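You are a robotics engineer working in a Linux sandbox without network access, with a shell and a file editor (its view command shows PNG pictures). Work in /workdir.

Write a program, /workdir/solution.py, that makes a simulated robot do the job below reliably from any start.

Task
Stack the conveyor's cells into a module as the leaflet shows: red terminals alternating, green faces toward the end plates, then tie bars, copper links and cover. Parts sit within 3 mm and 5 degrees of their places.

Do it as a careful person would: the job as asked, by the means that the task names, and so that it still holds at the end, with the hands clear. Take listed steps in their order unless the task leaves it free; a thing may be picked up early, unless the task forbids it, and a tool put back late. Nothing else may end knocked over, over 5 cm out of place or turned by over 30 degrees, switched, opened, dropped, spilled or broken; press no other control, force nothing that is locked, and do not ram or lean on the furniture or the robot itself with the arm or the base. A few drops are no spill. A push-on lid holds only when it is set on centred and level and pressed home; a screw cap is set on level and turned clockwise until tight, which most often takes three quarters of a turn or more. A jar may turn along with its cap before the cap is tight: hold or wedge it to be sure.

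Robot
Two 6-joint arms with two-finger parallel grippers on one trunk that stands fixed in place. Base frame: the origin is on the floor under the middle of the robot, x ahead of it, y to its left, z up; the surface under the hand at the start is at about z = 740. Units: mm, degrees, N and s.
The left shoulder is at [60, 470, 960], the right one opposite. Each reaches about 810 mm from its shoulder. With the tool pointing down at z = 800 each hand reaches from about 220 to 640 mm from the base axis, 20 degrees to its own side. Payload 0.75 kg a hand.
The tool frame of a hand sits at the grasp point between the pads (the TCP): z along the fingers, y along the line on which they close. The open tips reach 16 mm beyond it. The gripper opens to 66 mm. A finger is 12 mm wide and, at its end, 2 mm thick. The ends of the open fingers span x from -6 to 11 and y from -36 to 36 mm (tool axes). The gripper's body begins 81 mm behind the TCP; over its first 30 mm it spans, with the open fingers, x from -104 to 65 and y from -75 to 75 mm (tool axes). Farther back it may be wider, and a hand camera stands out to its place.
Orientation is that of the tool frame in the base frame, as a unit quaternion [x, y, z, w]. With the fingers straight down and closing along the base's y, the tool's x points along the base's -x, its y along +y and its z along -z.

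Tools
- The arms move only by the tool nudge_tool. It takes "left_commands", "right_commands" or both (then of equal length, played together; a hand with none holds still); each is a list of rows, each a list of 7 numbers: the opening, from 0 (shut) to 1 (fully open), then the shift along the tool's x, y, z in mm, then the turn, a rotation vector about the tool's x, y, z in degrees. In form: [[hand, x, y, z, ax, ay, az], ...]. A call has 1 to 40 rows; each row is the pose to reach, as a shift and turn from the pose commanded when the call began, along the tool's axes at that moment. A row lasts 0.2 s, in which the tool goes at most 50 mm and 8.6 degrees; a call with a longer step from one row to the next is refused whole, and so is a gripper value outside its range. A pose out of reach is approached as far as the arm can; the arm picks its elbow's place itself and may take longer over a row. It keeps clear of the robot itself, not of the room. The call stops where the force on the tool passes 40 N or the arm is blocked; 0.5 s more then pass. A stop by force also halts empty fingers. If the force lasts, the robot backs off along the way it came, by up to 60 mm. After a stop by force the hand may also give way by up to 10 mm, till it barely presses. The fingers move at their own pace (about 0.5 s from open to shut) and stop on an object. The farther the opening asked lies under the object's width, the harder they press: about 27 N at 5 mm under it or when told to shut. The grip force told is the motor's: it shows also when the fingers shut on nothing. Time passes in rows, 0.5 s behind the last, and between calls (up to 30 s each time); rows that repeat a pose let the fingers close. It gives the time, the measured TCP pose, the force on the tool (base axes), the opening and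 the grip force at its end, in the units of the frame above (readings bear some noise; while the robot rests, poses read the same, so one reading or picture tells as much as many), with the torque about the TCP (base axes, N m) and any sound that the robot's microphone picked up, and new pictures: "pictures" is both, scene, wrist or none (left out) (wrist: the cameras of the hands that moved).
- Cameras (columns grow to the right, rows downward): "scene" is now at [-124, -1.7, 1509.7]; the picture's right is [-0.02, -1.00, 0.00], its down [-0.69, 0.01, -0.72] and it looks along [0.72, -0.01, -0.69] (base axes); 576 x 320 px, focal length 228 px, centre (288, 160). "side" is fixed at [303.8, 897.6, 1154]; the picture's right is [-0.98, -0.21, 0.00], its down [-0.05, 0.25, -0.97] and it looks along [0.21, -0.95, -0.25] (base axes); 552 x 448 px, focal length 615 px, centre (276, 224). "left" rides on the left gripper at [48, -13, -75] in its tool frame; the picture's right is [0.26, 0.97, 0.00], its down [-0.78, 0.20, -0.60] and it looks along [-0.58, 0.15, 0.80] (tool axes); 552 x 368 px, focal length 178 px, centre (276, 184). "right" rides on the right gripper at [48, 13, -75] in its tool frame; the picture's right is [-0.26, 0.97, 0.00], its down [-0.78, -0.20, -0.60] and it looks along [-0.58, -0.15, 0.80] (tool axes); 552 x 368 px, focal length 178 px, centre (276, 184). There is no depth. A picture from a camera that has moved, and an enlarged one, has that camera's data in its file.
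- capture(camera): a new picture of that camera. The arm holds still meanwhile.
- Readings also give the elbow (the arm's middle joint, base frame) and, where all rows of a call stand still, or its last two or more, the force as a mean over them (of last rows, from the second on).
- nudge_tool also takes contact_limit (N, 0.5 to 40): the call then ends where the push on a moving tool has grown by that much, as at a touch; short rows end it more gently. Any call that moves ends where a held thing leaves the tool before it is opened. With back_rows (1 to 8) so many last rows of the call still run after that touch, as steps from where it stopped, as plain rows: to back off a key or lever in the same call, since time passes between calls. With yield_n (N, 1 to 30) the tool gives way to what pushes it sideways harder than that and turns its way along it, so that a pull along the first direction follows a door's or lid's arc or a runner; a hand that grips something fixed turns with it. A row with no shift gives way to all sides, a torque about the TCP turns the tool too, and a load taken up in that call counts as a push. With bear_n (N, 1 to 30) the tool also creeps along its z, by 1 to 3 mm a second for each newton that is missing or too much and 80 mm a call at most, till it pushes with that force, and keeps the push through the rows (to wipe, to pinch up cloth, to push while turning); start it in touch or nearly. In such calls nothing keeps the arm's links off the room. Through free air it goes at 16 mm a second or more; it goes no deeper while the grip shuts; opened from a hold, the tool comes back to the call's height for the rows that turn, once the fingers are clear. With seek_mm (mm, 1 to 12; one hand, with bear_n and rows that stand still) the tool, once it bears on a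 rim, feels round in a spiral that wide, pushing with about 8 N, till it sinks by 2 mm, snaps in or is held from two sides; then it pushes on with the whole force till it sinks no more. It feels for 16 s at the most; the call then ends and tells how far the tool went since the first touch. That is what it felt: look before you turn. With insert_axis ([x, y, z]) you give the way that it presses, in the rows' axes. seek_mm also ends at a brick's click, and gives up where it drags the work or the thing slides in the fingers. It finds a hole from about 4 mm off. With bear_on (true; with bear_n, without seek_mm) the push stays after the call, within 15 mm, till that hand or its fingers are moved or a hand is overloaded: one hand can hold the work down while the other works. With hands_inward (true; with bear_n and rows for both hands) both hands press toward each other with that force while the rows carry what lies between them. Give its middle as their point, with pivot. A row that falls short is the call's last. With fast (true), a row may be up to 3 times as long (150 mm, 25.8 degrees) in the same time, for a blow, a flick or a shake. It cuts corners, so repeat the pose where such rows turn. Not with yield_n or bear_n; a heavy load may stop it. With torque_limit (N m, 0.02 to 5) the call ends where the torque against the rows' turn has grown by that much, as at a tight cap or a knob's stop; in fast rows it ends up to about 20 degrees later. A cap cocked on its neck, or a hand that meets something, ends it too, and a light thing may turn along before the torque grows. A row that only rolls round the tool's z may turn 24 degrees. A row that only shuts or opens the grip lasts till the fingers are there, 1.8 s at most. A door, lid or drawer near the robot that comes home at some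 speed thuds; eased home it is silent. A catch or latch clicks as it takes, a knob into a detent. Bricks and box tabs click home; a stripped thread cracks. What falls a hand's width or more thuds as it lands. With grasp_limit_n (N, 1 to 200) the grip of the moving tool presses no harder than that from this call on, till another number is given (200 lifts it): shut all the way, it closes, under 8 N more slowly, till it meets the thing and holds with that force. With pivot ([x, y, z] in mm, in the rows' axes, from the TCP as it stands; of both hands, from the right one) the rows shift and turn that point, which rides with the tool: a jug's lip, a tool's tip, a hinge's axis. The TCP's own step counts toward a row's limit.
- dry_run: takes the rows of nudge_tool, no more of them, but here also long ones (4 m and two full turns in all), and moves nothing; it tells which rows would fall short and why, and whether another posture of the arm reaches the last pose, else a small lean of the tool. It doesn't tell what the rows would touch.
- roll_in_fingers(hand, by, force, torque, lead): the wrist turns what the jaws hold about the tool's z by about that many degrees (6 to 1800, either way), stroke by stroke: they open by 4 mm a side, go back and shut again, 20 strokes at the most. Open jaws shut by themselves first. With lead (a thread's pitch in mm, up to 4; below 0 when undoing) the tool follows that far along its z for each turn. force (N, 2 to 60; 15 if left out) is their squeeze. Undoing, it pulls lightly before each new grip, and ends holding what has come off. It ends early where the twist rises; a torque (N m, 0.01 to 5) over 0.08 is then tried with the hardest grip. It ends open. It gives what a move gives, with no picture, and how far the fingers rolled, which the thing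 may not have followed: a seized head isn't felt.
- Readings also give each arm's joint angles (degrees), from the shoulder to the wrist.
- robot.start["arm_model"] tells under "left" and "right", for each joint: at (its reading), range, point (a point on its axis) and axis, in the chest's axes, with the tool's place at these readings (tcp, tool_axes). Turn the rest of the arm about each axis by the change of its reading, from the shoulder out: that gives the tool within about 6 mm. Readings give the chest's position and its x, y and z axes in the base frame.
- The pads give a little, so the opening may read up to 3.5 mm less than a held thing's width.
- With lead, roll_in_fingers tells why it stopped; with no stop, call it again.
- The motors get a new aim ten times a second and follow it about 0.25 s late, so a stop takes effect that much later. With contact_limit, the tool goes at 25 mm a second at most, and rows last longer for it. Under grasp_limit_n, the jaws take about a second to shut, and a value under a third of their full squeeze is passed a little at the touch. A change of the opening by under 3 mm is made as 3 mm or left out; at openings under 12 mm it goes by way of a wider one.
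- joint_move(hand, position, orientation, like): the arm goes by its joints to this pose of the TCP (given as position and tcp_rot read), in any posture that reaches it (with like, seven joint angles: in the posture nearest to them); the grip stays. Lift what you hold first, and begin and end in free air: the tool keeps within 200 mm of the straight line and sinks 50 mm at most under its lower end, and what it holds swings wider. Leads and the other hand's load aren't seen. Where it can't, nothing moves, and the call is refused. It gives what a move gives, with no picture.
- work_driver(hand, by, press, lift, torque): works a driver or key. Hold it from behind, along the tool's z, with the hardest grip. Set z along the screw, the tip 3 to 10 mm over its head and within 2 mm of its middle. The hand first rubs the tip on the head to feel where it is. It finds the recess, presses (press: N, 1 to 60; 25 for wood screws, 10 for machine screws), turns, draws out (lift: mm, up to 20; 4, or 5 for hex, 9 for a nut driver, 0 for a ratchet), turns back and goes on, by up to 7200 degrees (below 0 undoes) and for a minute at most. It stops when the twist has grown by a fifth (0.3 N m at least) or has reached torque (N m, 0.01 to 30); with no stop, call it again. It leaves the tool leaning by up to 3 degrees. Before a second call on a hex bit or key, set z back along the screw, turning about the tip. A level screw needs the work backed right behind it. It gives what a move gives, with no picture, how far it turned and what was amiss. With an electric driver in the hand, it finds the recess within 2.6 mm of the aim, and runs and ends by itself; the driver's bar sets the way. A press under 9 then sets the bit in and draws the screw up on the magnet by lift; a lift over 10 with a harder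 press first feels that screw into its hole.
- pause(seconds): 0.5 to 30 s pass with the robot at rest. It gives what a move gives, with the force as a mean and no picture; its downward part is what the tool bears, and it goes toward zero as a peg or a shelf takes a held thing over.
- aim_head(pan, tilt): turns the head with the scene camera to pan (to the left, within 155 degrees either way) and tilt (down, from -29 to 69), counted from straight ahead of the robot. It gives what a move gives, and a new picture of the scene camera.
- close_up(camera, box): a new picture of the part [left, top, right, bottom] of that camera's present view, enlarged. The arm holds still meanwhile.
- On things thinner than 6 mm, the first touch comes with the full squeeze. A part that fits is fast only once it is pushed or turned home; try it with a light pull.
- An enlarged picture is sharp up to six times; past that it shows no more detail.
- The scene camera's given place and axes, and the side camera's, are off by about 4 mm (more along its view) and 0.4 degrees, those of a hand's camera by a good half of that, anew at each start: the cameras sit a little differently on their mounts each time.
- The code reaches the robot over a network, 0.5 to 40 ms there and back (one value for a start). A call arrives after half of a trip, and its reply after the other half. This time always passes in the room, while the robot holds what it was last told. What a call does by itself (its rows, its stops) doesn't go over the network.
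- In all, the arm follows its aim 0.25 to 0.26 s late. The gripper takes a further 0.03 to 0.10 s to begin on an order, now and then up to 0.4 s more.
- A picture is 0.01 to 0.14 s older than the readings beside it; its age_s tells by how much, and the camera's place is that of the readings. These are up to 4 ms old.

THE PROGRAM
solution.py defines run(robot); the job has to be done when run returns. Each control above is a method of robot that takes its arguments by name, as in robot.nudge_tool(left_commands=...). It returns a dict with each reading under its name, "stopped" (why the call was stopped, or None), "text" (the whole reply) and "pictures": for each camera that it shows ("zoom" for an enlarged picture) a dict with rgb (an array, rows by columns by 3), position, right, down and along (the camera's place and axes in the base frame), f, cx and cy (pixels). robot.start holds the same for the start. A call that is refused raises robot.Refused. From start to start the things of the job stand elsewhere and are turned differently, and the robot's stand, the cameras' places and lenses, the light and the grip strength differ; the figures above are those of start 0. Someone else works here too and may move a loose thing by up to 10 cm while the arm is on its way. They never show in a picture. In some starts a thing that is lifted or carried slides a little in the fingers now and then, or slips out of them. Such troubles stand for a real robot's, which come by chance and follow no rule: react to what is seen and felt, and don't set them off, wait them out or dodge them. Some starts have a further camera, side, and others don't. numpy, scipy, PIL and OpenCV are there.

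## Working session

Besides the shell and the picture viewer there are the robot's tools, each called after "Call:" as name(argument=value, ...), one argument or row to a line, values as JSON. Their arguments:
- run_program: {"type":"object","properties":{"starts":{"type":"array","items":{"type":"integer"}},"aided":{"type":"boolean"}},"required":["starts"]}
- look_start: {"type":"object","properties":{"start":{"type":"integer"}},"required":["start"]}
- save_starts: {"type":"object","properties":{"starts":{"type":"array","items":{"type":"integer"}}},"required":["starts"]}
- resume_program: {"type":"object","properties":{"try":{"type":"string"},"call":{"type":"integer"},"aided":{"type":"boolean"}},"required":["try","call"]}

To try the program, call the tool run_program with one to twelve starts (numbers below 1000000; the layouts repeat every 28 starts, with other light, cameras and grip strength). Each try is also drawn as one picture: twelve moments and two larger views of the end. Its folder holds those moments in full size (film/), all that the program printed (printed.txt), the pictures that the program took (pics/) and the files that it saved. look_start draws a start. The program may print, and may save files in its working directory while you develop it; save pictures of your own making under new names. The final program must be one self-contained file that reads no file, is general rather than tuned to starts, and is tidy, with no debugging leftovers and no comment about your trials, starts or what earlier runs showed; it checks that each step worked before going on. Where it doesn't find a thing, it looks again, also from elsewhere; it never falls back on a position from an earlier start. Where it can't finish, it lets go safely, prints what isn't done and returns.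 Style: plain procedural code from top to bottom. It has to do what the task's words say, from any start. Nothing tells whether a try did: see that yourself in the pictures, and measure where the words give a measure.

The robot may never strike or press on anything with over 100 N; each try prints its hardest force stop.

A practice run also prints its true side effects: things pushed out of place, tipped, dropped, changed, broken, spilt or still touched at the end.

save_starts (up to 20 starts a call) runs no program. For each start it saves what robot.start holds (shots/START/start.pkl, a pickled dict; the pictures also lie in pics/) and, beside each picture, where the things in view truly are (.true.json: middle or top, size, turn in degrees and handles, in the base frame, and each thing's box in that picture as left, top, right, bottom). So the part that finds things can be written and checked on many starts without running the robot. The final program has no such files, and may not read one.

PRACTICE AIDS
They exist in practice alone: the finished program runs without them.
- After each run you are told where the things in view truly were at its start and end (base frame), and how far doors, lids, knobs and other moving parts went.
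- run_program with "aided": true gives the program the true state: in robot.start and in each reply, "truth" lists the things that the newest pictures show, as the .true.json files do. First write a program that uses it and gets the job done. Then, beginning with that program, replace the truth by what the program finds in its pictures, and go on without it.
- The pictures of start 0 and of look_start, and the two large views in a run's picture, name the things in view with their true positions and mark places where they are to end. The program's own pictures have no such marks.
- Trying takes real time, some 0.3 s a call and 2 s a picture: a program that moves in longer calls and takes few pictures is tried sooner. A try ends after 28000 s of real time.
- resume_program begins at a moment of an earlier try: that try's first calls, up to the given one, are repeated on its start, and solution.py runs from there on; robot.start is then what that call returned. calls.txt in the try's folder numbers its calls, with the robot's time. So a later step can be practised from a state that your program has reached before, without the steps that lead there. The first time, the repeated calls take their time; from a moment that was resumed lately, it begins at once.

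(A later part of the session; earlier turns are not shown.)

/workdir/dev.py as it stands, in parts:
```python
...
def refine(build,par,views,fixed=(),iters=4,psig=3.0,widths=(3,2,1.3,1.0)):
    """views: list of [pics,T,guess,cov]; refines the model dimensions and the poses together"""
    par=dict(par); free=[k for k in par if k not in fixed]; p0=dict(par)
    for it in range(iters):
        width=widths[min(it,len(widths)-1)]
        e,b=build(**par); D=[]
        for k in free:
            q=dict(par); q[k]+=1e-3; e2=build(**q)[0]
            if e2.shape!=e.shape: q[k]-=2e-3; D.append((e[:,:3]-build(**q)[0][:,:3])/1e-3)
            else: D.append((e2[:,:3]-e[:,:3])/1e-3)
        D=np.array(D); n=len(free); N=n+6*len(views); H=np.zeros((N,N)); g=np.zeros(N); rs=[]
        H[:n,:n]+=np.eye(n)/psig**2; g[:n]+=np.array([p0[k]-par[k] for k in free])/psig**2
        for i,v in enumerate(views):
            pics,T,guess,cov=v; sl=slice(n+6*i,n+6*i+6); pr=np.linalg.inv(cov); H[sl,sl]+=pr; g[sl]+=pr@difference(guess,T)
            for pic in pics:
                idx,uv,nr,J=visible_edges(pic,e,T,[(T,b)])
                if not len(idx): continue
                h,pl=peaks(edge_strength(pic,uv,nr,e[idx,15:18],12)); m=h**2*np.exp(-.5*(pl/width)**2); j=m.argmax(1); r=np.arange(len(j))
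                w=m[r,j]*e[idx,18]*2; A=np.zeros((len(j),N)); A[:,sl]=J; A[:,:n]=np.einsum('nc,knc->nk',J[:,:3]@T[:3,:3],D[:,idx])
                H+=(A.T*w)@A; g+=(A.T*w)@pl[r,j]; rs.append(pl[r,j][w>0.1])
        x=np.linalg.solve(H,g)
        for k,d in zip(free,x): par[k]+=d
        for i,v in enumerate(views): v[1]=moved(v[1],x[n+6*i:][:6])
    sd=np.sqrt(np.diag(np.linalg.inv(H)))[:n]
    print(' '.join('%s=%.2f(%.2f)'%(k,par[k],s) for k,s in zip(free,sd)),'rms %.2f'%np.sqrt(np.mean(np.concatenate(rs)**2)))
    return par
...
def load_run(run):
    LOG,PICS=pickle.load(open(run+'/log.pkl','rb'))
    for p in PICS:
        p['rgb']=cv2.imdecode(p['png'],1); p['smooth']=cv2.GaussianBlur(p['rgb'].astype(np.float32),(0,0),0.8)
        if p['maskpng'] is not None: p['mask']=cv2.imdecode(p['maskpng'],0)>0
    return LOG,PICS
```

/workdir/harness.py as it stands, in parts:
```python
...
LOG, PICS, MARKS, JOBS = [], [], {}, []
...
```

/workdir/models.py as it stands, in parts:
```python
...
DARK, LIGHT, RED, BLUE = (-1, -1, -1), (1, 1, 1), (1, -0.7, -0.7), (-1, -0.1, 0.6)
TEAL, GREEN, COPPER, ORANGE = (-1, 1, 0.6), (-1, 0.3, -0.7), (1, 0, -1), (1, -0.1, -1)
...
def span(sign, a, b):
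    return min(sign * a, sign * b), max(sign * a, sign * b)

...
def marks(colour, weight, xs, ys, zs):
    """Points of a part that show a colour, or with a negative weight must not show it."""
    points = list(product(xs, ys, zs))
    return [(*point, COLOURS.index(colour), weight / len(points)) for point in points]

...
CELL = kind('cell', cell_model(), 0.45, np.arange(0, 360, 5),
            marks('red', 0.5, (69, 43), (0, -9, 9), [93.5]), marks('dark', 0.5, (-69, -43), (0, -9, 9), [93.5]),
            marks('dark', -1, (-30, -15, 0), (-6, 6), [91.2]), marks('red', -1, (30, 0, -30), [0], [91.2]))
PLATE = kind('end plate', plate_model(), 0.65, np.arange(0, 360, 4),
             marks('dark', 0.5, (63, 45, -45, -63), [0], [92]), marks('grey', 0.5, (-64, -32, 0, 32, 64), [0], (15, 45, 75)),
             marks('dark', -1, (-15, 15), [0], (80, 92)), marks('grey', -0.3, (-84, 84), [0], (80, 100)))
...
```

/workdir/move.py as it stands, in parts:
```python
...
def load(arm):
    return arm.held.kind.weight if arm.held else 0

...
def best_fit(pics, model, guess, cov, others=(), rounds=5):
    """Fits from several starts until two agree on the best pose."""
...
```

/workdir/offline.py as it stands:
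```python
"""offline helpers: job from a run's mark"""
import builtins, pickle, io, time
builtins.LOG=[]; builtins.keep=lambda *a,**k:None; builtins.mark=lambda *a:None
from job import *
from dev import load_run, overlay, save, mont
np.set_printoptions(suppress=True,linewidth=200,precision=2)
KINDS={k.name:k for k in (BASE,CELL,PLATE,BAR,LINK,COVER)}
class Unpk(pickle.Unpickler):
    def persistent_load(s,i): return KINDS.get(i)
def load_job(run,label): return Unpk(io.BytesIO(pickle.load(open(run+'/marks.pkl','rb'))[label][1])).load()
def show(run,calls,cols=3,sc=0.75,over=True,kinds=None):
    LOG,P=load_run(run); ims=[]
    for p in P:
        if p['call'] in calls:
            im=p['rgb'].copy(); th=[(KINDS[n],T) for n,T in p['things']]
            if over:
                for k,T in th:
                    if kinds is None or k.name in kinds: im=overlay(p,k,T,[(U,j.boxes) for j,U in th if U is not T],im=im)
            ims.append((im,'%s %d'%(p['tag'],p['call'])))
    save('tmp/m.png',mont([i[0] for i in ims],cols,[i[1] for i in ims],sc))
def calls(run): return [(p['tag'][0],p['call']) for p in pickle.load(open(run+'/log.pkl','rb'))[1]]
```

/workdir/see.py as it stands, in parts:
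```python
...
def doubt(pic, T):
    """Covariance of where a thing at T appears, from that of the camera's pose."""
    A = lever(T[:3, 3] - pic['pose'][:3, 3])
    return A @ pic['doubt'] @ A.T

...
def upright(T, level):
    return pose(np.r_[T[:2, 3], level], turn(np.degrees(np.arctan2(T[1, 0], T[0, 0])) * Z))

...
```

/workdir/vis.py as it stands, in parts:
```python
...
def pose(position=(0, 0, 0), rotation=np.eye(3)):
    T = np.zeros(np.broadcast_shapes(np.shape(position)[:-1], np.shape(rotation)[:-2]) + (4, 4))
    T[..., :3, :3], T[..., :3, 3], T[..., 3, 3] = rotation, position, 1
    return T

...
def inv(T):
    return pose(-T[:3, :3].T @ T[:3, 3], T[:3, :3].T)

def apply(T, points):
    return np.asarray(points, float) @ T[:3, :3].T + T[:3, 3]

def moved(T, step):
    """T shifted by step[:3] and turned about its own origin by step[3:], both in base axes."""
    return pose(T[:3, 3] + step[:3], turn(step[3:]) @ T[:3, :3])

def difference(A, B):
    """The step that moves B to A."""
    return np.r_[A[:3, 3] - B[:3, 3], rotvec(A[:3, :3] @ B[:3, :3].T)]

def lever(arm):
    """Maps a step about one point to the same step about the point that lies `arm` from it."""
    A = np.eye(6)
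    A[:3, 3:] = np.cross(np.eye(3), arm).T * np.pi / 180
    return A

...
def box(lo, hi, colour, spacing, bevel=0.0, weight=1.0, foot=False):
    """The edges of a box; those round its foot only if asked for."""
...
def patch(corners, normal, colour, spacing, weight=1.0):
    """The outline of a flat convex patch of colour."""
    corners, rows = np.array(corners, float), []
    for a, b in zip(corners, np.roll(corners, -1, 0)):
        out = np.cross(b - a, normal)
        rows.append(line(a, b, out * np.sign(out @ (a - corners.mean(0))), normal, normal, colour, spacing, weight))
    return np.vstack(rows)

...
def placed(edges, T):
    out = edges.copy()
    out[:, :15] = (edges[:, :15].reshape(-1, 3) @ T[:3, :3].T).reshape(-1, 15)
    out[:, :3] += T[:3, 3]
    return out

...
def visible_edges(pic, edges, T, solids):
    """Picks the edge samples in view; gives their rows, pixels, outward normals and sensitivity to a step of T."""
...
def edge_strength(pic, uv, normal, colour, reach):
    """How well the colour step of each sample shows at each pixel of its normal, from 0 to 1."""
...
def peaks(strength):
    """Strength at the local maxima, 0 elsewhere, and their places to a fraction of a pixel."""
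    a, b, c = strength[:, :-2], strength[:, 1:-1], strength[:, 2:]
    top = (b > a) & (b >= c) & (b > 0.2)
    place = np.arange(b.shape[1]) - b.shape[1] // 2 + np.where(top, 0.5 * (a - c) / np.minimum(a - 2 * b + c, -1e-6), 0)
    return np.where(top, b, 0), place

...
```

View /workdir/tmp/m.png

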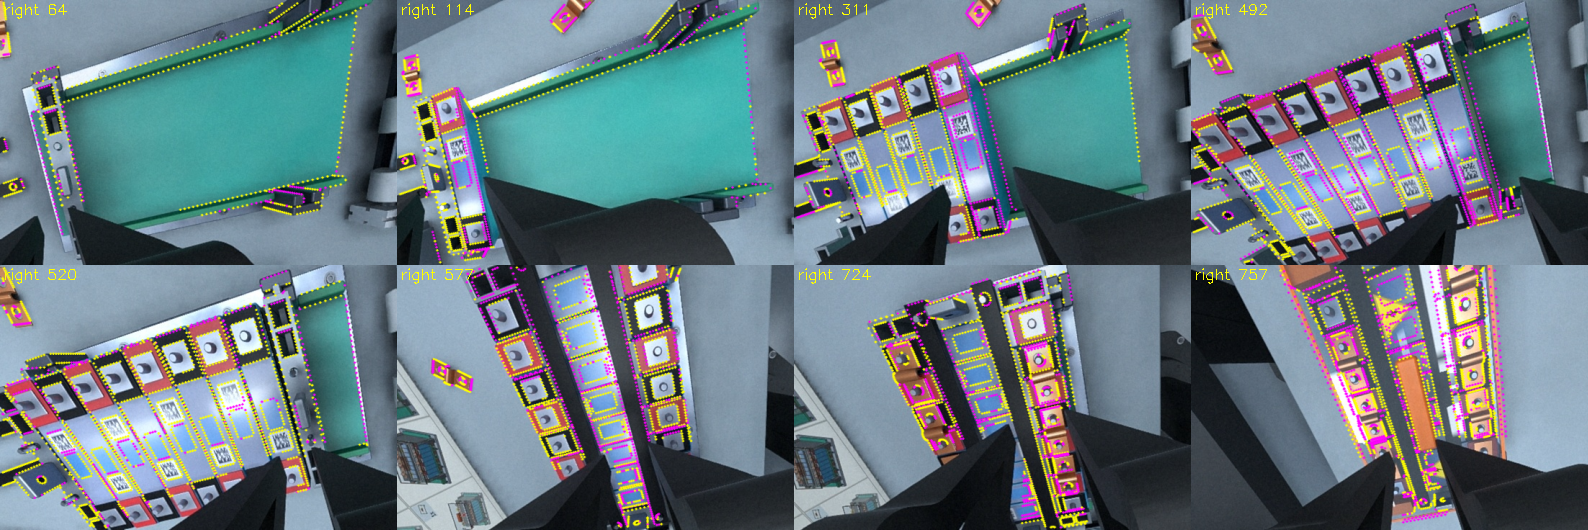

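```bash
cd /workdir && cat > ba1.py <<'E'
from offline import *
import dev
def base_build(p):
    F=p['floor']; PY=p['py']
    boxes = [((-101.3, -149.5, 0), (101.3, 178.6, 14)), ((-p['mx'], p['my0'], 14), (p['mx'], p['my1'], F))]
    edges = [box(*boxes[1], TEAL, 5, foot=True)]
    for s in (-1, 1):
        x0, x1 = span(s, p['rx0'], p['rx1'])
        for y0, y1 in ((-PY + 13.5, PY - 13.5), (PY + 13.5, p['ry1'])):
            boxes.append(((x0, y0, 14), (x1, y1, p['rz'])))
            edges.append(box(*boxes[-1], GREEN, 5, 1))
        for y in (-PY, PY):
            for (x0, x1), y0, y1 in ((span(s, p['px0'], p['px1']), -p['pw'], -p['slot']), (span(s, p['px0'], p['px1']), p['slot'], p['pw']), (span(s, p['px1'], p['px2']), -p['pw'], p['pw'])):
                boxes.append(((x0, y + y0, 14), (x1, y + y1, p['pz'])))
                edges.append(box(*boxes[-1], DARK, 3, 1.5))
    for k in range(8):
        y = (k - 3.5) * p['pitch']
        corners = [(-p['rx1']-0.1, y + dy, z) for dy, z in ((-8.1, p['kz0']), (8.1, p['kz0']), (8.1, p['kz1']), (-8.1, p['kz1']))]
        edges.append(patch(corners, -X, (0.3, -1, -0.1) if k % 2 else (1, -0.6, -0.2), 3, 0.6 if k % 2 else 1))
    return np.vstack(edges), np.array(boxes)
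par=dict(floor=24,py=117.1,mx=74,my0=-144.3,my1=174.5,rx0=75,rx1=83.2,ry1=174.5,rz=36.2,px0=76.2,px1=88.4,px2=96.4,pw=13.5,slot=3.7,pz=63.3,pitch=26.82,kz0=18.8,kz1=33.7,cz=0,pzz=0,cs=0,ps=0)
truth={0:(117,[(452,-308),(454,-285),(452,-259),(452,-232),(453,-206),(453,-179),(454,-152),(453,-125),(453,-99),(454,-73)]),
 3:(67,[(452,-358),(452,-335),(454,-309),(453,-282),(453,-256),(453,-229),(452,-203),(453,-176),(453,-149),(453,-123)]),
 5:(67,[(452,-358),(452,-335),(453,-309),(453,-282),(452,-256),(452,-228),(452,-201),(452,-174),(452,-145),(454,-123)])}
views=[]; objs=[]
for s,(cy,tr) in truth.items():
    run='runs/024_start%d'%s; job=load_job(run,'end'); LOG,P=load_run(run); M={k:v[0] for k,v in pickle.load(open(run+'/marks.pkl','rb')).items()}
    O=job.base.pose@pose((0,0,-2)); first=len(objs)
    for t,(x,y) in zip(job.stack[:10],tr):
        T=inv(O)@t.seat; T=upright(T,24); T[:2,3]=x-453,y-cy+307.5; objs.append(dict(kind=t.kind,T=T,T0=T.copy()))
    for p in P:
        n=[k for k in range(1,11) if M['s%d'%k]==p['call']]
        cal=p['tag']=='right' and p['call']<=M['s0']
        if n or cal:
            p['pose']=inv(O)@p['pose']; p['loose']=[(inv(O)@T,KINDS[nm].boxes) for nm,T in p['things'][1:] if np.linalg.norm((inv(O)@T)[:2,3]/[75,130],np.inf)>1]
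            views.append(dict(p=p,objs=list(range(first,first+n[0])) if n else [],pose0=p['pose'].copy(),s=s))
def models(p):
    out={'base':base_build(p)}
    for k,zk,sk in ((CELL,'cz','cs'),(PLATE,'pzz','ps')):
        e=k.edges.copy(); e[:,2]+=p[zk]*(e[:,2]>80); e[:,0]*=1+p[sk]/74; out[k.name]=(e,k.boxes)
    return out
for v in views:
    m=models(par); g=SimpleNamespace(edges=np.vstack([m['base'][0]]+[placed(m[objs[i]['kind'].name][0],objs[i]['T']) for i in v['objs']]),boxes=np.vstack([m['base'][1]]+[np.sort(apply(objs[i]['T'],objs[i]['kind'].boxes),1) for i in v['objs']]))
    T,sh,_=best_fit([v['p']],g,pose(),doubt(v['p'],pose()),v['p']['loose']); v['p']['pose']=inv(T)@v['p']['pose']
import sys
free=[k for k in par if k not in ['floor']+sys.argv[1:]]; p0=dict(par); n=len(free)
for it,width in enumerate((2,1.5,1.2,1,1,1)):
    m=models(par); D={k:[] for k in m}
    for k in free:
        q=dict(par); q[k]+=1e-3; m2=models(q); sg=1
        if m2['base'][0].shape!=m['base'][0].shape: q[k]-=2e-3; m2=models(q); sg=-1
        for nm in m: D[nm].append(sg*(m2[nm][0][:,:3]-m[nm][0][:,:3])/1e-3)
    N=n+3*len(objs)+6*len(views); H=np.zeros((N,N)); g=np.zeros(N); rs=[]
    H[:n,:n]+=np.eye(n)/4; g[:n]+=np.array([p0[k]-par[k] for k in free])/4
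    for i,o in enumerate(objs):
        sl=slice(n+3*i,n+3*i+3); w=np.array([1/.6**2,1/.5**2,1]); H[sl,sl]+=np.diag(w); g[sl]+=w*difference(o['T0'],o['T'])[[0,1,5]]
    for j,v in enumerate(views):
        pic=v['p']; sl=slice(n+3*len(objs)+6*j,n+3*len(objs)+6*j+6); H[sl,sl]+=np.eye(6)*1e-3
        items=[('base',pose(),None)]+[(objs[i]['kind'].name,objs[i]['T'],i) for i in v['objs']]
        sol=[(T,m[nm][1]) for nm,T,_ in items]+pic['loose']
        for nm,T,i in items:
            e=m[nm][0]; idx,uv,nr,J=visible_edges(pic,e,T,sol)
            if not len(idx): continue
            h,pl=peaks(edge_strength(pic,uv,nr,e[idx,15:18],8)); mm=h**2*np.exp(-.5*(pl/width)**2); k=mm.argmax(1); r=np.arange(len(k))
            w=mm[r,k]*e[idx,18]; A=np.zeros((len(k),N)); A[:,sl]=J@lever(T[:3,3]); A[:,:n]=np.einsum('nc,knc->nk',J[:,:3]@T[:3,:3],np.array(D[nm])[:,idx])
            if i is not None: A[:,n+3*i:n+3*i+3]=J[:,[0,1,5]]
            H+=(A.T*w)@A; g+=(A.T*w)@pl[r,k]; rs.append(pl[r,k][w>0.1])
    x=np.linalg.solve(H,g)
    for k,d in zip(free,x): par[k]+=d
    for i,o in enumerate(objs): d=x[n+3*i:][:3]; o['T']=moved(o['T'],np.array([d[0],d[1],0,0,0,d[2]]))
    for j,v in enumerate(views): v['p']['pose']=inv(moved(pose(),x[n+3*len(objs)+6*j:][:6]))@v['p']['pose']
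    sd=np.sqrt(np.diag(np.linalg.inv(H)))[:n]
    if it in (0,5): print(' '.join('%s=%.2f(%.2f)'%(k,par[k],s) for k,s in zip(free,sd)),'rms %.2f'%np.sqrt(np.mean(np.concatenate(rs)**2)))
for k in range(3): print(np.array([difference(o['T'],o['T0'])[:2] for o in objs[10*k:10*k+10]]).T)
E
time python3 ba1.py
```

```text
py=117.38(0.09) mx=74.23(0.06) my0=-144.74(0.14) my1=175.04(0.14) rx0=74.54(0.09) rx1=83.36(0.07) ry1=174.72(0.20) rz=36.88(0.16) px0=76.02(0.07) px1=88.79(0.07) px2=97.05(0.07) pw=13.59(0.03) slot=3.21(0.10) pz=63.47(0.15) pitch=26.50(0.50) kz0=17.25(1.26) kz1=35.84(1.00) cz=0.05(0.20) pzz=0.59(0.19) cs=0.19(0.04) ps=0.12(0.05) rms 0.98
py=118.24(0.09) mx=75.25(0.10) my0=-145.94(0.15) my1=176.76(0.16) rx0=74.43(0.10) rx1=83.81(0.08) ry1=174.37(0.26) rz=37.69(0.23) px0=76.20(0.08) px1=89.30(0.08) px2=97.75(0.08) pw=13.52(0.03) slot=3.34(0.13) pz=64.51(0.18) pitch=26.82(0.50) kz0=18.24(1.29) kz1=37.40(1.08) cz=1.38(0.24) pzz=2.09(0.23) cs=0.64(0.04) ps=0.58(0.06) rms 0.49
[[ 0.09 -0.31  0.24  0.23  0.48  0.1  -0.42  0.32 -0.14 -0.38]
 [-0.83 -1.49 -0.6  -0.8   0.07 -0.14 -0.13  0.19  1.41  0.79]]
[[ 0.26  0.23 -0.35 -0.46 -0.3  -0.53  0.22 -0.1  -0.44 -0.32]
 [-0.9  -1.52 -0.63 -0.82  0.07 -0.18  0.64  0.76  1.16  0.72]]
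[[ 0.01  0.01 -0.1   0.18  0.32  0.54  0.19  0.02  0.24 -0.38]
 [-0.59 -1.33 -0.36 -0.51  0.38  0.28  0.57  0.43  0.86  1.31]]
real	0m34.100s
user	0m56.012s
sys	0m0.979s
```

```bash
cd /workdir && python3 ba1.py cs ps py & cd /workdir && sleep 1 && OPENBLAS_NUM_THREADS=1 python3 ba1.py cs ps > tmp/b.txt; wait; cat tmp/b.txt
```

```text
mx=74.07(0.05) my0=-144.41(0.10) my1=174.63(0.09) rx0=74.37(0.07) rx1=83.18(0.05) ry1=174.31(0.16) rz=36.86(0.16) px0=75.85(0.05) px1=88.59(0.04) px2=96.83(0.04) pw=13.56(0.03) slot=3.21(0.10) pz=63.41(0.14) pitch=26.45(0.50) kz0=17.27(1.26) kz1=35.84(1.00) cz=-0.15(0.16) pzz=0.37(0.17) rms 0.98
mx=74.54(0.09) my0=-144.60(0.12) my1=175.01(0.11) rx0=73.74(0.08) rx1=83.04(0.05) ry1=172.78(0.23) rz=37.53(0.22) px0=75.48(0.05) px1=88.48(0.05) px2=96.84(0.04) pw=13.40(0.03) slot=3.32(0.13) pz=64.13(0.18) pitch=26.62(0.50) kz0=18.31(1.28) kz1=37.34(1.07) cz=0.25(0.20) pzz=1.06(0.20) rms 0.49
[[ 0.16 -0.29  0.27  0.27  0.51  0.13 -0.41  0.31 -0.18 -0.51]
 [ 0.08 -0.89 -0.12 -0.5   0.19 -0.2  -0.38 -0.26  0.76 -0.  ]]
[[ 0.3   0.22 -0.37 -0.46 -0.31 -0.53  0.21 -0.14 -0.47 -0.31]
 [ 0.01 -0.92 -0.17 -0.53  0.18 -0.25  0.38  0.31  0.49 -0.05]]
[[ 0.09  0.05 -0.07  0.21  0.36  0.57  0.21  0.04  0.26 -0.32]
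 [ 0.37 -0.71  0.14 -0.17  0.53  0.24  0.36  0.    0.28  0.54]]
py=117.14(0.07) mx=74.08(0.05) my0=-144.45(0.12) my1=174.67(0.11) rx0=74.39(0.08) rx1=83.20(0.06) ry1=174.35(0.18) rz=36.85(0.16) px0=75.87(0.06) px1=88.61(0.06) px2=96.86(0.06) pw=13.56(0.03) slot=3.20(0.10) pz=63.39(0.14) pitch=26.45(0.50) kz0=17.25(1.26) kz1=35.82(1.00) cz=-0.09(0.19) pzz=0.42(0.19) rms 0.98
py=117.32(0.08) mx=74.61(0.09) my0=-144.76(0.13) my1=175.20(0.13) rx0=73.85(0.09) rx1=83.14(0.07) ry1=173.00(0.25) rz=37.48(0.22) px0=75.61(0.07) px1=88.60(0.06) px2=96.98(0.06) pw=13.42(0.03) slot=3.31(0.13) pz=64.07(0.18) pitch=26.66(0.50) kz0=18.22(1.28) kz1=37.25(1.08) cz=0.60(0.23) pzz=1.36(0.23) rms 0.50
[[ 0.14 -0.31  0.25  0.26  0.51  0.13 -0.41  0.32 -0.16 -0.48]
 [ 0.06 -0.81 -0.09 -0.46  0.25 -0.14 -0.32 -0.2   0.82  0.05]]
[[ 0.27  0.2  -0.38 -0.47 -0.31 -0.53  0.21 -0.13 -0.45 -0.29]
 [ 0.03 -0.81 -0.1  -0.45  0.26 -0.17  0.45  0.39  0.57  0.02]]
[[ 0.05  0.02 -0.1   0.19  0.33  0.55  0.19  0.02  0.26 -0.34]
 [ 0.36 -0.58  0.2  -0.1   0.62  0.33  0.45  0.09  0.35  0.64]]
```

```bash
cd /workdir && sed -i 's/py=117.1,/py=117.2,/; s/pzz=0,/pzz=0.5,/' ba1.py && python3 ba1.py cs ps py cz pzz | tail -7; grep -E "  down|  before|entered|RESULT|  mate" runs/024_start3/out.txt | cut -c1-120 | tail -75
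```

```text
mx=74.49(0.08) my0=-144.54(0.11) my1=174.98(0.07) rx0=73.80(0.08) rx1=83.09(0.05) ry1=172.91(0.23) rz=37.27(0.19) px0=75.54(0.05) px1=88.54(0.05) px2=96.91(0.04) pw=13.41(0.03) slot=3.30(0.13) pz=63.84(0.11) pitch=26.64(0.50) kz0=18.18(1.28) kz1=37.19(1.07) rms 0.50
[[ 0.14 -0.31  0.23  0.26  0.47  0.11 -0.43  0.31 -0.17 -0.45]
 [-0.12 -0.82 -0.1  -0.48  0.2  -0.21 -0.4  -0.27  0.77  0.02]]
[[ 0.19  0.16 -0.42 -0.49 -0.34 -0.55  0.18 -0.18 -0.5  -0.37]
 [-0.23 -0.85 -0.14 -0.51  0.18 -0.27  0.36  0.3   0.48 -0.09]]
[[ 0.04  0.   -0.12  0.18  0.31  0.54  0.18  0.01  0.23 -0.39]
 [ 0.14 -0.61  0.18 -0.14  0.56  0.26  0.35  0.01  0.31  0.5 ]]
  entered [-0.67 -0.92 -8.79 -0.82  0.54  0.03]
  mate 0.38 [-0.   -0.02  0.    0.01 -0.02 -0.05]
  mate 0.6 [ 0.07  0.06  0.02  0.02 -0.06 -0.03]
  down [-0.59 -0.59  0.16 -0.96  0.87 -0.53]
  RESULT copper link 0.88 [-0.04 -3.07  1.02]
  mate 0.6 [-0.03 -0.2  -0.06  0.03 -0.    0.38]
  mate 0.76 [-0.    0.06 -0.02 -0.06  0.09 -0.14]
  mate 0.63 [-0.1   0.01 -0.08 -0.02  0.06  0.01]
  mate 0.68 [-0.   -0.01 -0.02 -0.02  0.03  0.03]
  before [ 0.39 -0.06  3.07 -0.4  -0.23 -0.05] [ 33.54  38.48  64.71  -8.88  78.9  -55.07]
  entered [-0.56 -0.02 -8.76 -0.96  0.84  0.18]
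  mate 0.57 [-0.12 -0.01 -0.08 -0.03  0.03  0.01]
  mate 0.56 [ 0.14  0.03  0.04  0.04 -0.12  0.3 ]
  down [ 0.05  0.2  -2.1  -1.54  0.88 -0.07]
  RESULT copper link 0.8 [-1.09 -2.62  0.19]
  mate 0.54 [-0.17 -0.43  0.01  0.27 -0.05  0.04]
  mate 0.6 [-0.07 -0.   -0.01  0.05 -0.02  0.07]
  mate 0.62 [-0.14 -0.02 -0.01  0.02  0.    0.13]
  mate 0.53 [0.02 0.05 0.02 0.07 0.   0.03]
  before [ 0.26 -0.12  0.93  0.01  0.14  0.04] [ 22.36  29.14  82.21   5.38  64.32 109.72]
  entered [-1.33 -0.9  -8.21 -0.29  1.26  0.26]
  mate 0.32 [ 0.   -0.01  0.    0.   -0.02 -0.03]
  mate 0.53 [-0.   -0.02  0.    0.04  0.    0.12]
  down [-0.58 -0.94 -0.72  0.1   1.42  0.01]
  RESULT copper link 0.87 [ 0.24 -1.52 -0.07]
  mate 0.58 [ 0.04 -0.07 -0.15 -0.03 -0.22 -0.01]
  mate 0.78 [-0.17  0.05 -0.02 -0.05 -0.03 -0.1 ]
  mate 0.63 [ 0.33 -0.05  0.1  -0.03 -0.21 -0.08]
  mate 0.54 [-0.05  0.04 -0.02 -0.03  0.01 -0.08]
  before [ 0.15  0.37  2.55  0.58  0.15 -0.37] [ 25.4   31.73  77.99 -15.39  75.65 -56.39]
  entered [-0.56 -0.76 -4.05  0.28  0.83 -0.23]
  mate 0.66 [ 0.17 -0.08  0.02 -0.   -0.14 -0.05]
  mate 0.6 [ 0.02  0.03  0.01 -0.01 -0.03  0.08]
  down [-0.52 -0.61  0.04  0.27  1.26  0.13]
  RESULT copper link 0.65 [-0.58 -0.91 -0.74]
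  mate 0.68 [ 0.22 -0.99  0.03  0.62  0.07 -0.19]
  mate 0.68 [-0.05  0.02 -0.04  0.02  0.06  0.05]
  mate 0.57 [ 0.    0.03 -0.04  0.02 -0.14 -0.24]
  mate 0.72 [-0.08 -0.06  0.03 -0.03  0.06 -0.03]
  before [ 0.43 -0.07  2.    0.22  0.25  0.53] [ 38.76  18.6   98.82   3.81  56.39 127.47]
  entered [-0.86 -1.77 -7.29 -0.55  1.24  0.58]
  mate 0.37 [-0.   -0.03 -0.    0.02  0.01  0.02]
  mate 0.67 [-0.03 -0.02 -0.    0.    0.02  0.  ]
  down [-0.24 -0.66 -0.63 -0.61  1.51  0.46]
  RESULT copper link 0.82 [-0.06 -3.74 -1.24]
  mate 0.62 [ 0.1   0.16 -0.04 -0.06 -0.1  -0.3 ]
  mate 0.64 [ 0.   -0.1  -0.05  0.12  0.18 -0.18]
  mate 0.57 [ 0.   -0.02 -0.02  0.02 -0.06 -0.11]
  mate 0.61 [-0.11  0.03  0.06 -0.09  0.13 -0.54]
  before [ 0.59  0.48  1.83  0.35  0.21 -0.14] [ 31.45  13.48 106.97   7.1   53.7  117.13]
  entered [-0.75 -0.37 -5.86 -0.21  1.11 -0.2 ]
  mate 0.34 [-0.    0.02  0.01 -0.03  0.04  0.05]
  mate 0.59 [-0.05  0.01 -0.06  0.08  0.05  0.2 ]
  down [-0.63 -0.45 -0.76 -0.25  1.46 -0.81]
  RESULT copper link 0.84 [ 0.06 -0.74 -0.22]
  mate 0.63 [ 0.2  -0.13  0.2  -0.09  0.05  0.13]
  mate 0.52 [ 0.14  0.8   0.01 -0.52 -0.05  0.24]
  mate 0.69 [-0.22 -0.1   0.23 -0.01  0.12 -0.04]
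  mate 0.64 [ 0.02  0.1   0.02 -0.04  0.06 -0.03]
  before [ 0.15  0.68  1.52 -0.1   0.44  0.11] [ 32.8   13.86 106.32  -9.55  61.82 -54.97]
  entered [-0.54 -0.45 -5.54 -0.76  1.25  0.11]
  mate 0.72 [-0.22 -0.01  0.19 -0.    0.11  0.02]
  mate 0.63 [-0.05 -0.02 -0.02 -0.02 -0.14  0.19]
  down [-0.51 -1.01 -0.12 -0.96  1.77 -0.45]
  RESULT copper link 0.81 [ 0.26 -0.38  1.04]
  mate 0.66 [-0.31 -0.19  0.04  0.11 -0.19  0.03]
  mate 0.99 [-0.09 -0.11  0.    0.06 -0.05  0.05]
  mate 0.89 [-0.14  0.03 -0.01 -0.04 -0.06  0.03]
  mate 1.0 [-0.02 -0.03 -0.    0.01 -0.01  0.01]
  before [ 1.08  0.65  1.93 -0.06  0.2  -0.06] [ 28.91  19.97  91.66   4.44  62.66 116.75]
  entered [-0.51 -0.74 -7.82 -0.69  1.33  0.07]
  mate 0.85 [ 0.   -0.07  0.01  0.05  0.01  0.01]
  mate 0.0 [0. 0. 0. 0. 0. 0.]
  down [-0.58 -0.66 -1.09 -0.11  1.02 -0.04]
  RESULT cover 0.64 [-0.19  2.44 -1.27]
```

```bash
cd /workdir && for s in 0 3 5; do echo "# $s"; grep -E "  down|RESULT" runs/024_start$s/out.txt | cut -c1-120 | paste - - | head -12; done; sed -n '/== s19/,$p' runs/024_start0/out.txt | cut -c1-150; python3 -c "
from offline import *
c=calls('runs/024_start0')[-7:]; print(c)
show('runs/024_start0',[x[1] for x in c[1:]],3,0.95,kinds=['cover','end plate'])"
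```

```text
# 0
  down [-1.28 -0.46  0.05  0.21  0.26 -0.05]	  RESULT end plate 0.94 [-0.7   1.32 -0.23]
  down [ 0.06 -0.07 -0.36 -0.62  0.31 -0.02]	  RESULT cell 0.89 [ 0.72 -0.33  0.  ]
  down [-0.61  0.71  0.37 -0.29 -0.22  0.11]	  RESULT cell 0.86 [-1.08 -1.27  0.04]
  down [-0.9  -0.8   0.48 -0.54 -0.27 -0.24]	  RESULT cell 0.85 [-0.97 -1.3  -0.05]
  down [ 0.39  1.18 -0.05 -0.14 -0.09 -0.09]	  RESULT cell 0.86 [ 0.39 -1.81  0.11]
  down [-0.27  0.46  0.31 -0.29  0.05  0.04]	  RESULT cell 0.88 [-0.09 -2.42  0.1 ]
  down [-0.85 -1.38  1.13 -0.35  0.17 -0.18]	  RESULT cell 0.85 [ 0.38 -2.85  0.03]
  down [-0.69 -0.77  0.39 -0.17  0.32  0.02]	  RESULT cell 0.85 [-0.09 -3.48  0.32]
  down [-0.1  -0.66  0.19 -0.52 -0.15  0.09]	  RESULT cell 0.78 [-0.32 -2.91  0.21]
  down [ 0.06  0.48  1.34  0.2   0.4  -0.48]	  RESULT end plate 0.95 [ 0.61 -1.2  -0.11]
  down [-0.41 -0.31  0.08 -0.07 -0.07  0.35]	  RESULT tie bar 0.96 [-1.17  0.84 -0.11]
  down [ 0.33  0.81 -0.76  0.11 -0.08  0.05]	  RESULT tie bar 0.95 [-1.5  -0.21 -0.5 ]
# 3
  down [-0.99 -5.42  0.31 -2.95  0.26 -0.32]	  RESULT end plate 0.87 [-0.44  1.76  0.06]
  down [-0.87  1.19  1.04 -0.5  -0.04  0.03]	  RESULT cell 0.91 [-1.05 -0.3  -0.15]
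  down [-0.15  0.39  0.3  -0.6   0.59 -0.48]	  RESULT cell 0.89 [ 0.33 -0.89 -0.03]
  down [-0.37  0.24  0.25 -0.41 -0.21 -0.69]	  RESULT cell 0.86 [-0.87 -1.44 -0.06]
  down [-0.36  0.   -0.02 -0.01 -0.16 -0.23]	  RESULT cell 0.87 [-0.63 -2.11 -0.2 ]
  down [-0.87  0.06 -0.01 -0.82 -0.05 -0.38]	  RESULT cell 0.87 [-0.55 -2.42 -0.01]
  down [-0.91 -0.74  0.13 -0.    0.   -0.18]	  RESULT cell 0.85 [-0.39 -2.6  -0.15]
  down [-0.58 -0.11 -0.12  0.1   0.43 -0.26]	  RESULT cell 0.83 [ 0.22 -2.32  0.35]
  down [-0.46 -0.28 -0.33 -1.07  0.22 -0.05]	  RESULT cell 0.74 [-0.28 -3.12  0.71]
  down [-0.49 -0.77  1.33 -0.19  0.06  0.13]	  RESULT end plate 0.86 [-0.2  -1.69 -0.06]
  down [0.17 0.57 0.67 0.29 0.17 0.48]	  RESULT tie bar 0.98 [-1.59  0.82 -0.06]
  down [-0.37  0.59  0.17 -0.12  0.19  0.39]	  RESULT tie bar 0.97 [-0.99 -0.25 -0.08]
# 5
  down [-0.89 -0.35  0.76 -0.03  0.34 -0.25]	  RESULT end plate 0.94 [-0.45  1.7  -0.2 ]
  down [-0.91  1.1  -0.88 -0.2   0.04 -0.07]	  RESULT cell 0.93 [-1.14 -0.52 -0.12]
  down [ 0.09  0.31  0.36 -0.01 -0.41 -0.29]	  RESULT cell 0.86 [-0.53 -1.46 -0.  ]
  down [-0.05  0.98  0.04 -0.85 -0.17  0.13]	  RESULT cell 0.86 [-0.04 -1.56  0.06]
  down [-0.88 -0.24  0.38 -0.38  0.   -0.06]	  RESULT cell 0.83 [-0.74 -2.41  0.08]
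  down [-0.34  0.11  0.12  0.11 -0.02 -0.07]	  RESULT cell 0.84 [-0.17 -1.13 -0.02]
  down [-0.6   1.55 -0.52  1.29 -0.02  0.14]	  RESULT cell 0.82 [-0.7   0.01 -0.13]
  down [-0.56  0.97  0.52 -1.5  -0.4   0.13]	  RESULT cell 0.84 [-0.81 -0.7  -0.06]
  down [-0.45  0.21  0.27  0.34 -0.07 -0.  ]	  RESULT cell 0.74 [-0.97 -0.43  0.09]
  down [-1.21 -0.8   3.3  -0.18  0.43  0.43]	  RESULT end plate 0.89 [ 0.65 -1.98  0.25]
  down [ 1.35 -0.67  1.49  0.11 -0.05  0.28]	  RESULT tie bar 0.97 [ 0.42  0.33 -0.27]
  down [ 0.95 -0.06  0.34 -0.09 -0.35  0.07]	  RESULT tie bar 0.95 [-0.16 -0.6  -0.57]
== s19 call 838 t 1450 wall 2572 cpu 82 {'joint_move': 12, 'aim_head': 3, 'close_up': 181, 'nudge_tool': 2294}
PLAN r c6 L23 q61>42 cover [ 704.71 -549.14  740.  ]
  travel right 34.0 [[9.0, 92.0, 79.0], [9.0, 92.0, 79.0], [54.0, 48.0, 62.0], [54.0, 48.0, 62.0]]
  sight 0.94 [-2.24  2.37 -4.58 -0.06 -0.15  0.02]
  hunt 2 [ 0.81  0.05  3.25  0.07 -0.04  0.08]
  hunt 4 [0.49 0.03 0.33 1.02 0.81 0.1 ]
  gap 17.5 27.3 [ 0.87 -0.26 -0.18  0.2  -1.13 -0.01]
  held 0.98 [ 0.23 -0.51 -0.47  0.33  0.59  0.06] [0.13 0.14 0.1  0.11 0.1  0.11] 3 17.5
  travel right 39.0 [[58.0, 48.0, 58.0], [49.0, 33.0, 79.0], [41.0, 48.0, 109.0], [41.0, 56.0, 100.0]]
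  module 0.66 [ 0.66 -0.02 -0.38 -0.16  0.03 -0.1 ] [0.25 0.2  0.16 0.11 0.14 0.06]
  mate 0.95 [ 0.14 -0.3   0.06  0.13  0.   -0.03]
  mate 0.9 [ 0.16 -0.06  0.   -0.    0.14 -0.04]
  held 0.97 [ 0.16 -0.59 -0.6   0.24  0.55  0.08] [0.09 0.17 0.1  0.08 0.13 0.12] 3 17.5
  hunt 8 [ 0.14  0.04  1.09 -0.15 -0.13  0.08]
  module 0.63 [-0.53  0.56 -0.56  0.32  0.25  0.09] [0.27 0.18 0.13 0.1  0.15 0.06]
  mate 0.95 [ 0.2  -0.15  0.04  0.09  0.03 -0.05]
  mate 0.9 [-0.01 -0.06 -0.01  0.02  0.02 -0.04]
  held 0.97 [ 0.15 -0.59 -0.61  0.21  0.57  0.1 ] [0.1  0.18 0.11 0.09 0.14 0.13] 3 17.5
  hunt 1 [ 0.38 -0.15  0.52  0.17 -0.09  0.13]
  before [-0.17  0.35  1.47 -0.01 -0.09 -0.13] [ 43.26  42.12  57.14 -18.96  98.49 -45.28]
  sink 8.5 5.3
  entered [-1.27 -0.86 -3.76 -0.5   0.26 -0.14]
  sink 8.7 5.1
  module 0.63 [-0.66  0.12  0.01  0.12  0.29 -0.05] [0.25 0.18 0.13 0.1  0.14 0.05]
  mate 0.93 [ 0.09 -0.1   0.02  0.06  0.04  0.01]
  mate 0.78 [-0.03 -0.17 -0.04  0.11 -0.03 -0.02]
  held 0.97 [ 0.1  -0.64 -0.64  0.21  0.4   0.09] [0.1  0.18 0.11 0.09 0.14 0.13] 2 17.5
  down [-1.45 -1.38  0.73 -0.95  0.48 -0.17]
  base 0.83 [ 2.13  0.13  0.56  0.05 -0.29 -0.04] [0.68 0.64 0.75 0.19 0.21 0.24]
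  RESULT cover 0.7 [-3.11 -0.02 -0.18]
    other end plate 0.8 [-2.43  0.98  0.17]
    other end plate 0.75 [-1.61  0.04  0.47]
  travel right 90.0 [[46.0, 32.0, 118.0], [46.0, 32.0, 118.0], [-11.0, 98.0, 95.0], [-11.0, 98.0, 95.0]]
== end call 870 t 1505 wall 2666 cpu 85 {'joint_move': 12, 'aim_head': 3, 'close_up': 186, 'nudge_tool': 2380}
[('r', 838), ('r', 840), ('r', 850), ('r', 852), ('r', 862), ('r', 866), ('r', 869)]
```

View /workdir/tmp/m.png

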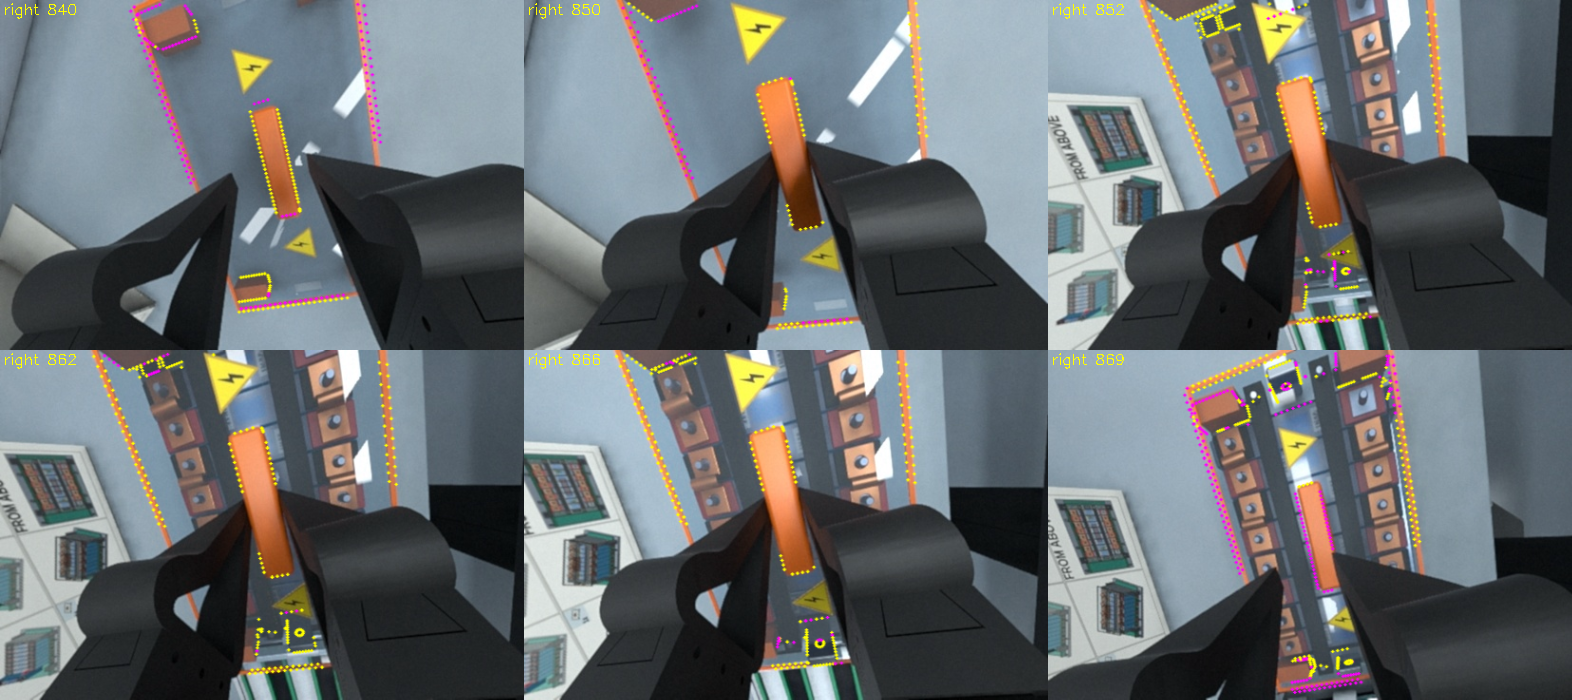

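```bash
cd /workdir && sed -n '/== p/,$p' runs/024_start4/out.txt | cut -c1-170 | grep -v "  held\|  module"; python3 - <<'E'
from offline import *
LOG,P=load_run('runs/024_start4')
for l in LOG[-8:]: print(l[0],'target',l[3].round(1),'got',l[6].round(1),'F',l[9])
print(calls('runs/024_start4')[-6:])
show('runs/024_start4',[c[1] for c in calls('runs/024_start4')[-3:]],3,0.9)
E
```

```text
== p call 79 t 155 wall 297 cpu 25 {'joint_move': 11, 'aim_head': 3, 'close_up': 44, 'nudge_tool': 212}
PLAN l c9 L15 q2>51H(-33,21,22) cell [334.34 263.83 789.5 ]
  travel right 90.0 [[38.0, 45.0, 103.0], [38.0, 45.0, 103.0], [-11.0, 98.0, 94.0], [-11.0, 98.0, 94.0]]
  travel left 33.0 [[-11.0, 98.0, 92.0], [-11.0, 98.0, 92.0], [-3.0, 121.0, 56.0], [-3.0, 121.0, 56.0]]
  sight 0.86 [ 0.21 -0.08 -1.45 -0.08 -0.5   0.38]
  hunt 0 [ 0.67  0.57  1.35 -0.02 -0.03  0.28]
  hunt 3 [ 0.02 -0.07  0.42 -0.36 -0.23  0.05]
  gap 26.2 33.2 [ 0.04 -0.06 -0.3   0.15  0.27  0.09]
  travel left 28.0 [[-0.0, 123.0, 51.0], [-7.0, 111.0, 69.0], [46.0, 33.0, 87.0], [51.0, 45.0, 73.0]]
  hunt 0 [ 0.19 -0.83  1.4  -0.53 -0.32  0.33]
  sink 5.6 2.5
  set [-0.05  0.65  0.1   0.53  0.32 -0.32]
PLAN r c6 L15 q43H>50H cell [424.79 -19.69 762.  ]
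  travel left 24.0 [[50.0, 42.0, 77.0], [50.0, 42.0, 77.0], [-10.0, 98.0, 92.0], [-10.0, 98.0, 92.0]]
  travel right 30.0 [[-12.0, 98.0, 94.0], [-12.0, 98.0, 94.0], [40.0, 61.0, 70.0], [40.0, 61.0, 70.0]]
  sight 0.83 [ 2.24  2.15 -0.93 -0.09  0.05 -0.04]
  hunt 0 [ 0.    0.23  2.74  0.09 -0.14  0.21]
  hunt 6 [-0.77  0.19 -0.39  0.39  0.98  0.36]
  gap 26.4 32.7 [-0.27 -0.52  0.45  0.96  0.31 -0.1 ]
  travel right 25.0 [[44.0, 57.0, 70.0], [44.0, 32.0, 94.0], [44.0, 32.0, 111.0], [56.0, 33.0, 105.0]]
  hunt 8 [ 0.38  1.01 -0.78  0.17  0.1   0.01]
  hunt 3 [-0.1  -0.47 -0.61  0.    0.02 -0.04]
  before [ 0.78  5.03  2.57  0.14 -0.19  0.04] [ 40.92  59.97  28.8    1.48 108.98  39.56]
  sink 9.6 7.0
  entered [-1.17  4.1  -4.3  -0.37  0.15 -0.28]
  hunt 5 [ 0.81 -2.5   0.28  0.87  0.39 -0.27]
  sink 5.0 1.9
  down [-1.04  3.05 -0.09 -0.46 -0.18 -0.28]
  base 0.74 [ 0.22  3.95  0.97  0.45 -0.07 -0.34] [0.14 0.28 0.38 0.13 0.17 0.06]
  RESULT cell 0.93 [-0.72 -0.45 -0.04]
    other end plate 0.94 [0.49 0.5  0.02]
== s2 call 135 t 256 wall 477 cpu 28 {'joint_move': 11, 'aim_head': 3, 'close_up': 54, 'nudge_tool': 379}
PLAN l c10 L8 q19>50H(-33,51,22) cell [406.19 263.88 789.5 ]
  travel right 58.0 [[48.0, 33.0, 105.0], [48.0, 33.0, 105.0], [-11.0, 98.0, 94.0], [-11.0, 98.0, 94.0]]
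  travel left 35.0 [[-11.0, 98.0, 92.0], [-11.0, 98.0, 92.0], [15.0, 95.0, 73.0], [15.0, 95.0, 73.0]]
  sight 0.87 [-1.   -0.65 -1.66 -0.07  0.04  0.42]
  hunt 1 [-0.1   0.17  0.74  0.66 -0.02 -0.05]
  hunt 1 [ 1.21  0.23 -0.49  0.59 -0.42 -0.09]
  gap 26.4 33.1 [-0.02  0.73  0.7  -0.35  0.67  0.04]
  travel left 26.0 [[17.0, 99.0, 69.0], [11.0, 87.0, 85.0], [45.0, 33.0, 93.0], [49.0, 48.0, 76.0]]
   >> 145 nudge_tool stopped in row 40 (left hand): the held thing left the tool; the commanded pose is now the measured one
STOP [424.92  12.11 873.28] [ 50.78  48.87  49.18   2.13  75.5  141.17] 0.0
FAILED
  travel left 41.0 [[49.0, 49.0, 76.0], [49.0, 45.0, 80.0], [50.0, 42.0, 82.0], [51.0, 45.0, 78.0]]
SLIPPED cell [470.88  35.83 797.15]
PLAN l c12 L15 q48H>51H(-33,21,22) cell [470.88  35.83 762.  ]
  travel left 34.0 [[46.0, 33.0, 90.0], [46.0, 33.0, 90.0], [45.0, 52.0, 73.0], [45.0, 52.0, 73.0]]
  sight 0.21 [ 0.21 -1.32 -0.73  0.17  0.03 -3.79]
LOST cell [470.88  35.83 762.  ]
FAILED
  travel left 30.0 [[44.0, 53.0, 72.0], [44.0, 53.0, 72.0], [-10.0, 98.0, 92.0], [-10.0, 98.0, 92.0]]
FOUND cell [431.23  21.02 762.  ] 0.74 [-39.65 -14.81   0.     0.     0.    -3.15]
PLAN r c11 L23 q47H>54H(87,-519,0) cell [431.23  21.02 762.  ]
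  travel right 29.0 [[-12.0, 99.0, 94.0], [-12.0, 99.0, 94.0], [42.0, 57.0, 64.0], [42.0, 57.0, 64.0]]
  sight 0.87 [ 1.32  0.86 -0.84 -0.22 -0.   -0.22]
  hunt 3 [-1.09  0.85  2.21 -0.77 -0.25 -0.22]
  hunt 1 [-0.43  1.01 -0.17  0.2   0.92  0.42]
  gap 26.2 32.6 [ 1.07  0.18  0.95  0.89  0.35 -0.22]
  travel right 7.0 [[47.0, 53.0, 65.0], [47.0, 32.0, 85.0], [47.0, 32.0, 121.0], [53.0, 48.0, 102.0]]
  hunt 0 [-0.74  1.68  0.22  0.09  0.27  0.14]
  sink 6.8 4.8
  set [-0.35 -1.48 -0.98  0.01  0.21 -0.16]
PLAN l c10 L8 q29>50H(-33,51,22) cell [478.06 264.18 789.5 ]
  travel right 32.0 [[54.0, 39.0, 109.0], [54.0, 39.0, 109.0], [-11.0, 98.0, 94.0], [-11.0, 98.0, 94.0]]
  travel left 35.0 [[-11.0, 98.0, 92.0], [-11.0, 98.0, 92.0], [26.0, 78.0, 79.0], [26.0, 78.0, 79.0]]
  sight 0.86 [-0.31 -0.73 -1.4   0.02 -0.12  0.01]
  hunt 0 [-0.49 -1.04  1.14 -0.11 -0.32 -0.02]
  hunt 1 [-1.03  0.34 -0.16  0.13 -0.23 -0.02]
  gap 26.2 33.1 [ 0.4  -0.7   0.33 -0.4   0.13 -0.02]
  travel left 25.0 [[28.0, 80.0, 75.0], [25.0, 68.0, 92.0], [45.0, 33.0, 93.0], [49.0, 49.0, 76.0]]
  hunt 1 [ 0.12  0.4   0.14 -0.1  -0.05  0.15]
  sink 6.9 4.1
  set [-1.02  1.55 -0.22  0.49  0.46 -0.17]
PLAN r c8 L15a5 q46H>55H cell [423.83  11.21 762.  ]
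  travel left 38.0 [[48.0, 45.0, 81.0], [48.0, 45.0, 81.0], [-10.0, 98.0, 92.0], [-10.0, 98.0, 92.0]]
  travel right 28.0 [[-11.0, 97.0, 94.0], [-11.0, 97.0, 94.0], [42.0, 56.0, 68.0], [42.0, 56.0, 68.0]]
  sight 0.85 [ 4.27  1.39 -0.8  -0.15  0.01  0.22]
  hunt 1 [ 0.43  1.03  2.94  0.05 -0.31 -0.02]
  hunt 1 [-0.03  0.68  0.42 -0.45  0.14  0.2 ]
  gap 26.8 33.3 [ 1.01  0.19 -0.17  0.13 -0.35 -0.36]
  travel right 19.0 [[47.0, 53.0, 68.0], [47.0, 32.0, 88.0], [47.0, 32.0, 107.0], [56.0, 33.0, 102.0]]
  hunt 10 [ 2.92 -1.48 -0.7  -2.04  0.85  0.2 ]
  hunt 10 [ 1.88 -5.05 -6.38 -3.28  1.31 -0.5 ]
   >> 226 nudge_tool stopped in row 2 (right hand): the force on the tool passed its limit at 45 N (the readings are from after the stop); the commanded pose is now the m
STOP [ 407.81 -109.93  876.74] [ 40.03  62.4   28.03  18.14 119.79  40.14] 27.5
FAILED
  travel right -111.0 [[62.0, 28.0, 120.0], [62.0, 31.0, 120.0], [62.0, 37.0, 83.0], [62.0, 50.0, 67.0]]
Not done: the cell of step 3 of 20 is not in place, nor any part after it.
  travel right -111.0 [[62.0, 28.0, 120.0], [62.0, 31.0, 120.0], [62.0, 37.0, 83.0], [62.0, 50.0, 67.0]]
  travel right -156.0 [[62.0, 28.0, 120.0], [62.0, 31.0, 120.0], [62.0, 86.0, 119.0], [62.0, 87.0, 105.0]]
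== end call 226 t 429 wall 807 cpu 39 {'joint_move': 12, 'aim_head': 3, 'close_up': 73, 'nudge_tool': 679}
hunt target [ 40.4  59.7  31.7   8.1 110.   40.7] got [ 40.9  59.4  30.9   8.3 110.   40.5] F [0.3, 5.8, 0.1]
hunt target [ 40.3  59.8  31.7   8.3 110.   40.5] got [ 40.8  59.3  31.1   8.6 110.   40.4] F [14.9, 16.8, 8.0]
hunt target [ 40.8  59.8  31.7   7.4 110.   41. ] got [ 40.9  59.2  31.3   8.2 109.8  40.4] F [4.3, 9.7, 1.3]
hunt target [ 40.4  59.6  32.1   8.2 109.8  40.6] got [ 40.9  59.3  31.2   8.3 109.9  40.5] F [12.9, 17.7, 8.9]
hunt target [ 37.7  62.   31.2  16.6 118.7  39.1] got [ 39.7  60.9  30.5  18.  118.   39.8] F [7.6, 21.7, 10.7]
hunt target [ 38.   62.9  30.5  16.1 119.3  39.8] got [ 39.8  61.9  28.8  18.1 119.3  40.1] F [6.7, 22.9, 15.5]
hunt target [ 38.2  63.7  28.8  16.1 120.3  40.3] got [ 39.8  62.   28.7  18.1 119.4  40.1] F [6.0, 23.3, 16.1]
hunt target [ 38.2  63.8  28.7  16.1 120.4  40.3] got [ 39.9  62.7  27.4  18.1 120.4  40.3] F [4.0, 22.4, 17.1]
[('l', 182), ('r', 190), ('r', 196), ('r', 198), ('r', 210), ('r', 221)]
```

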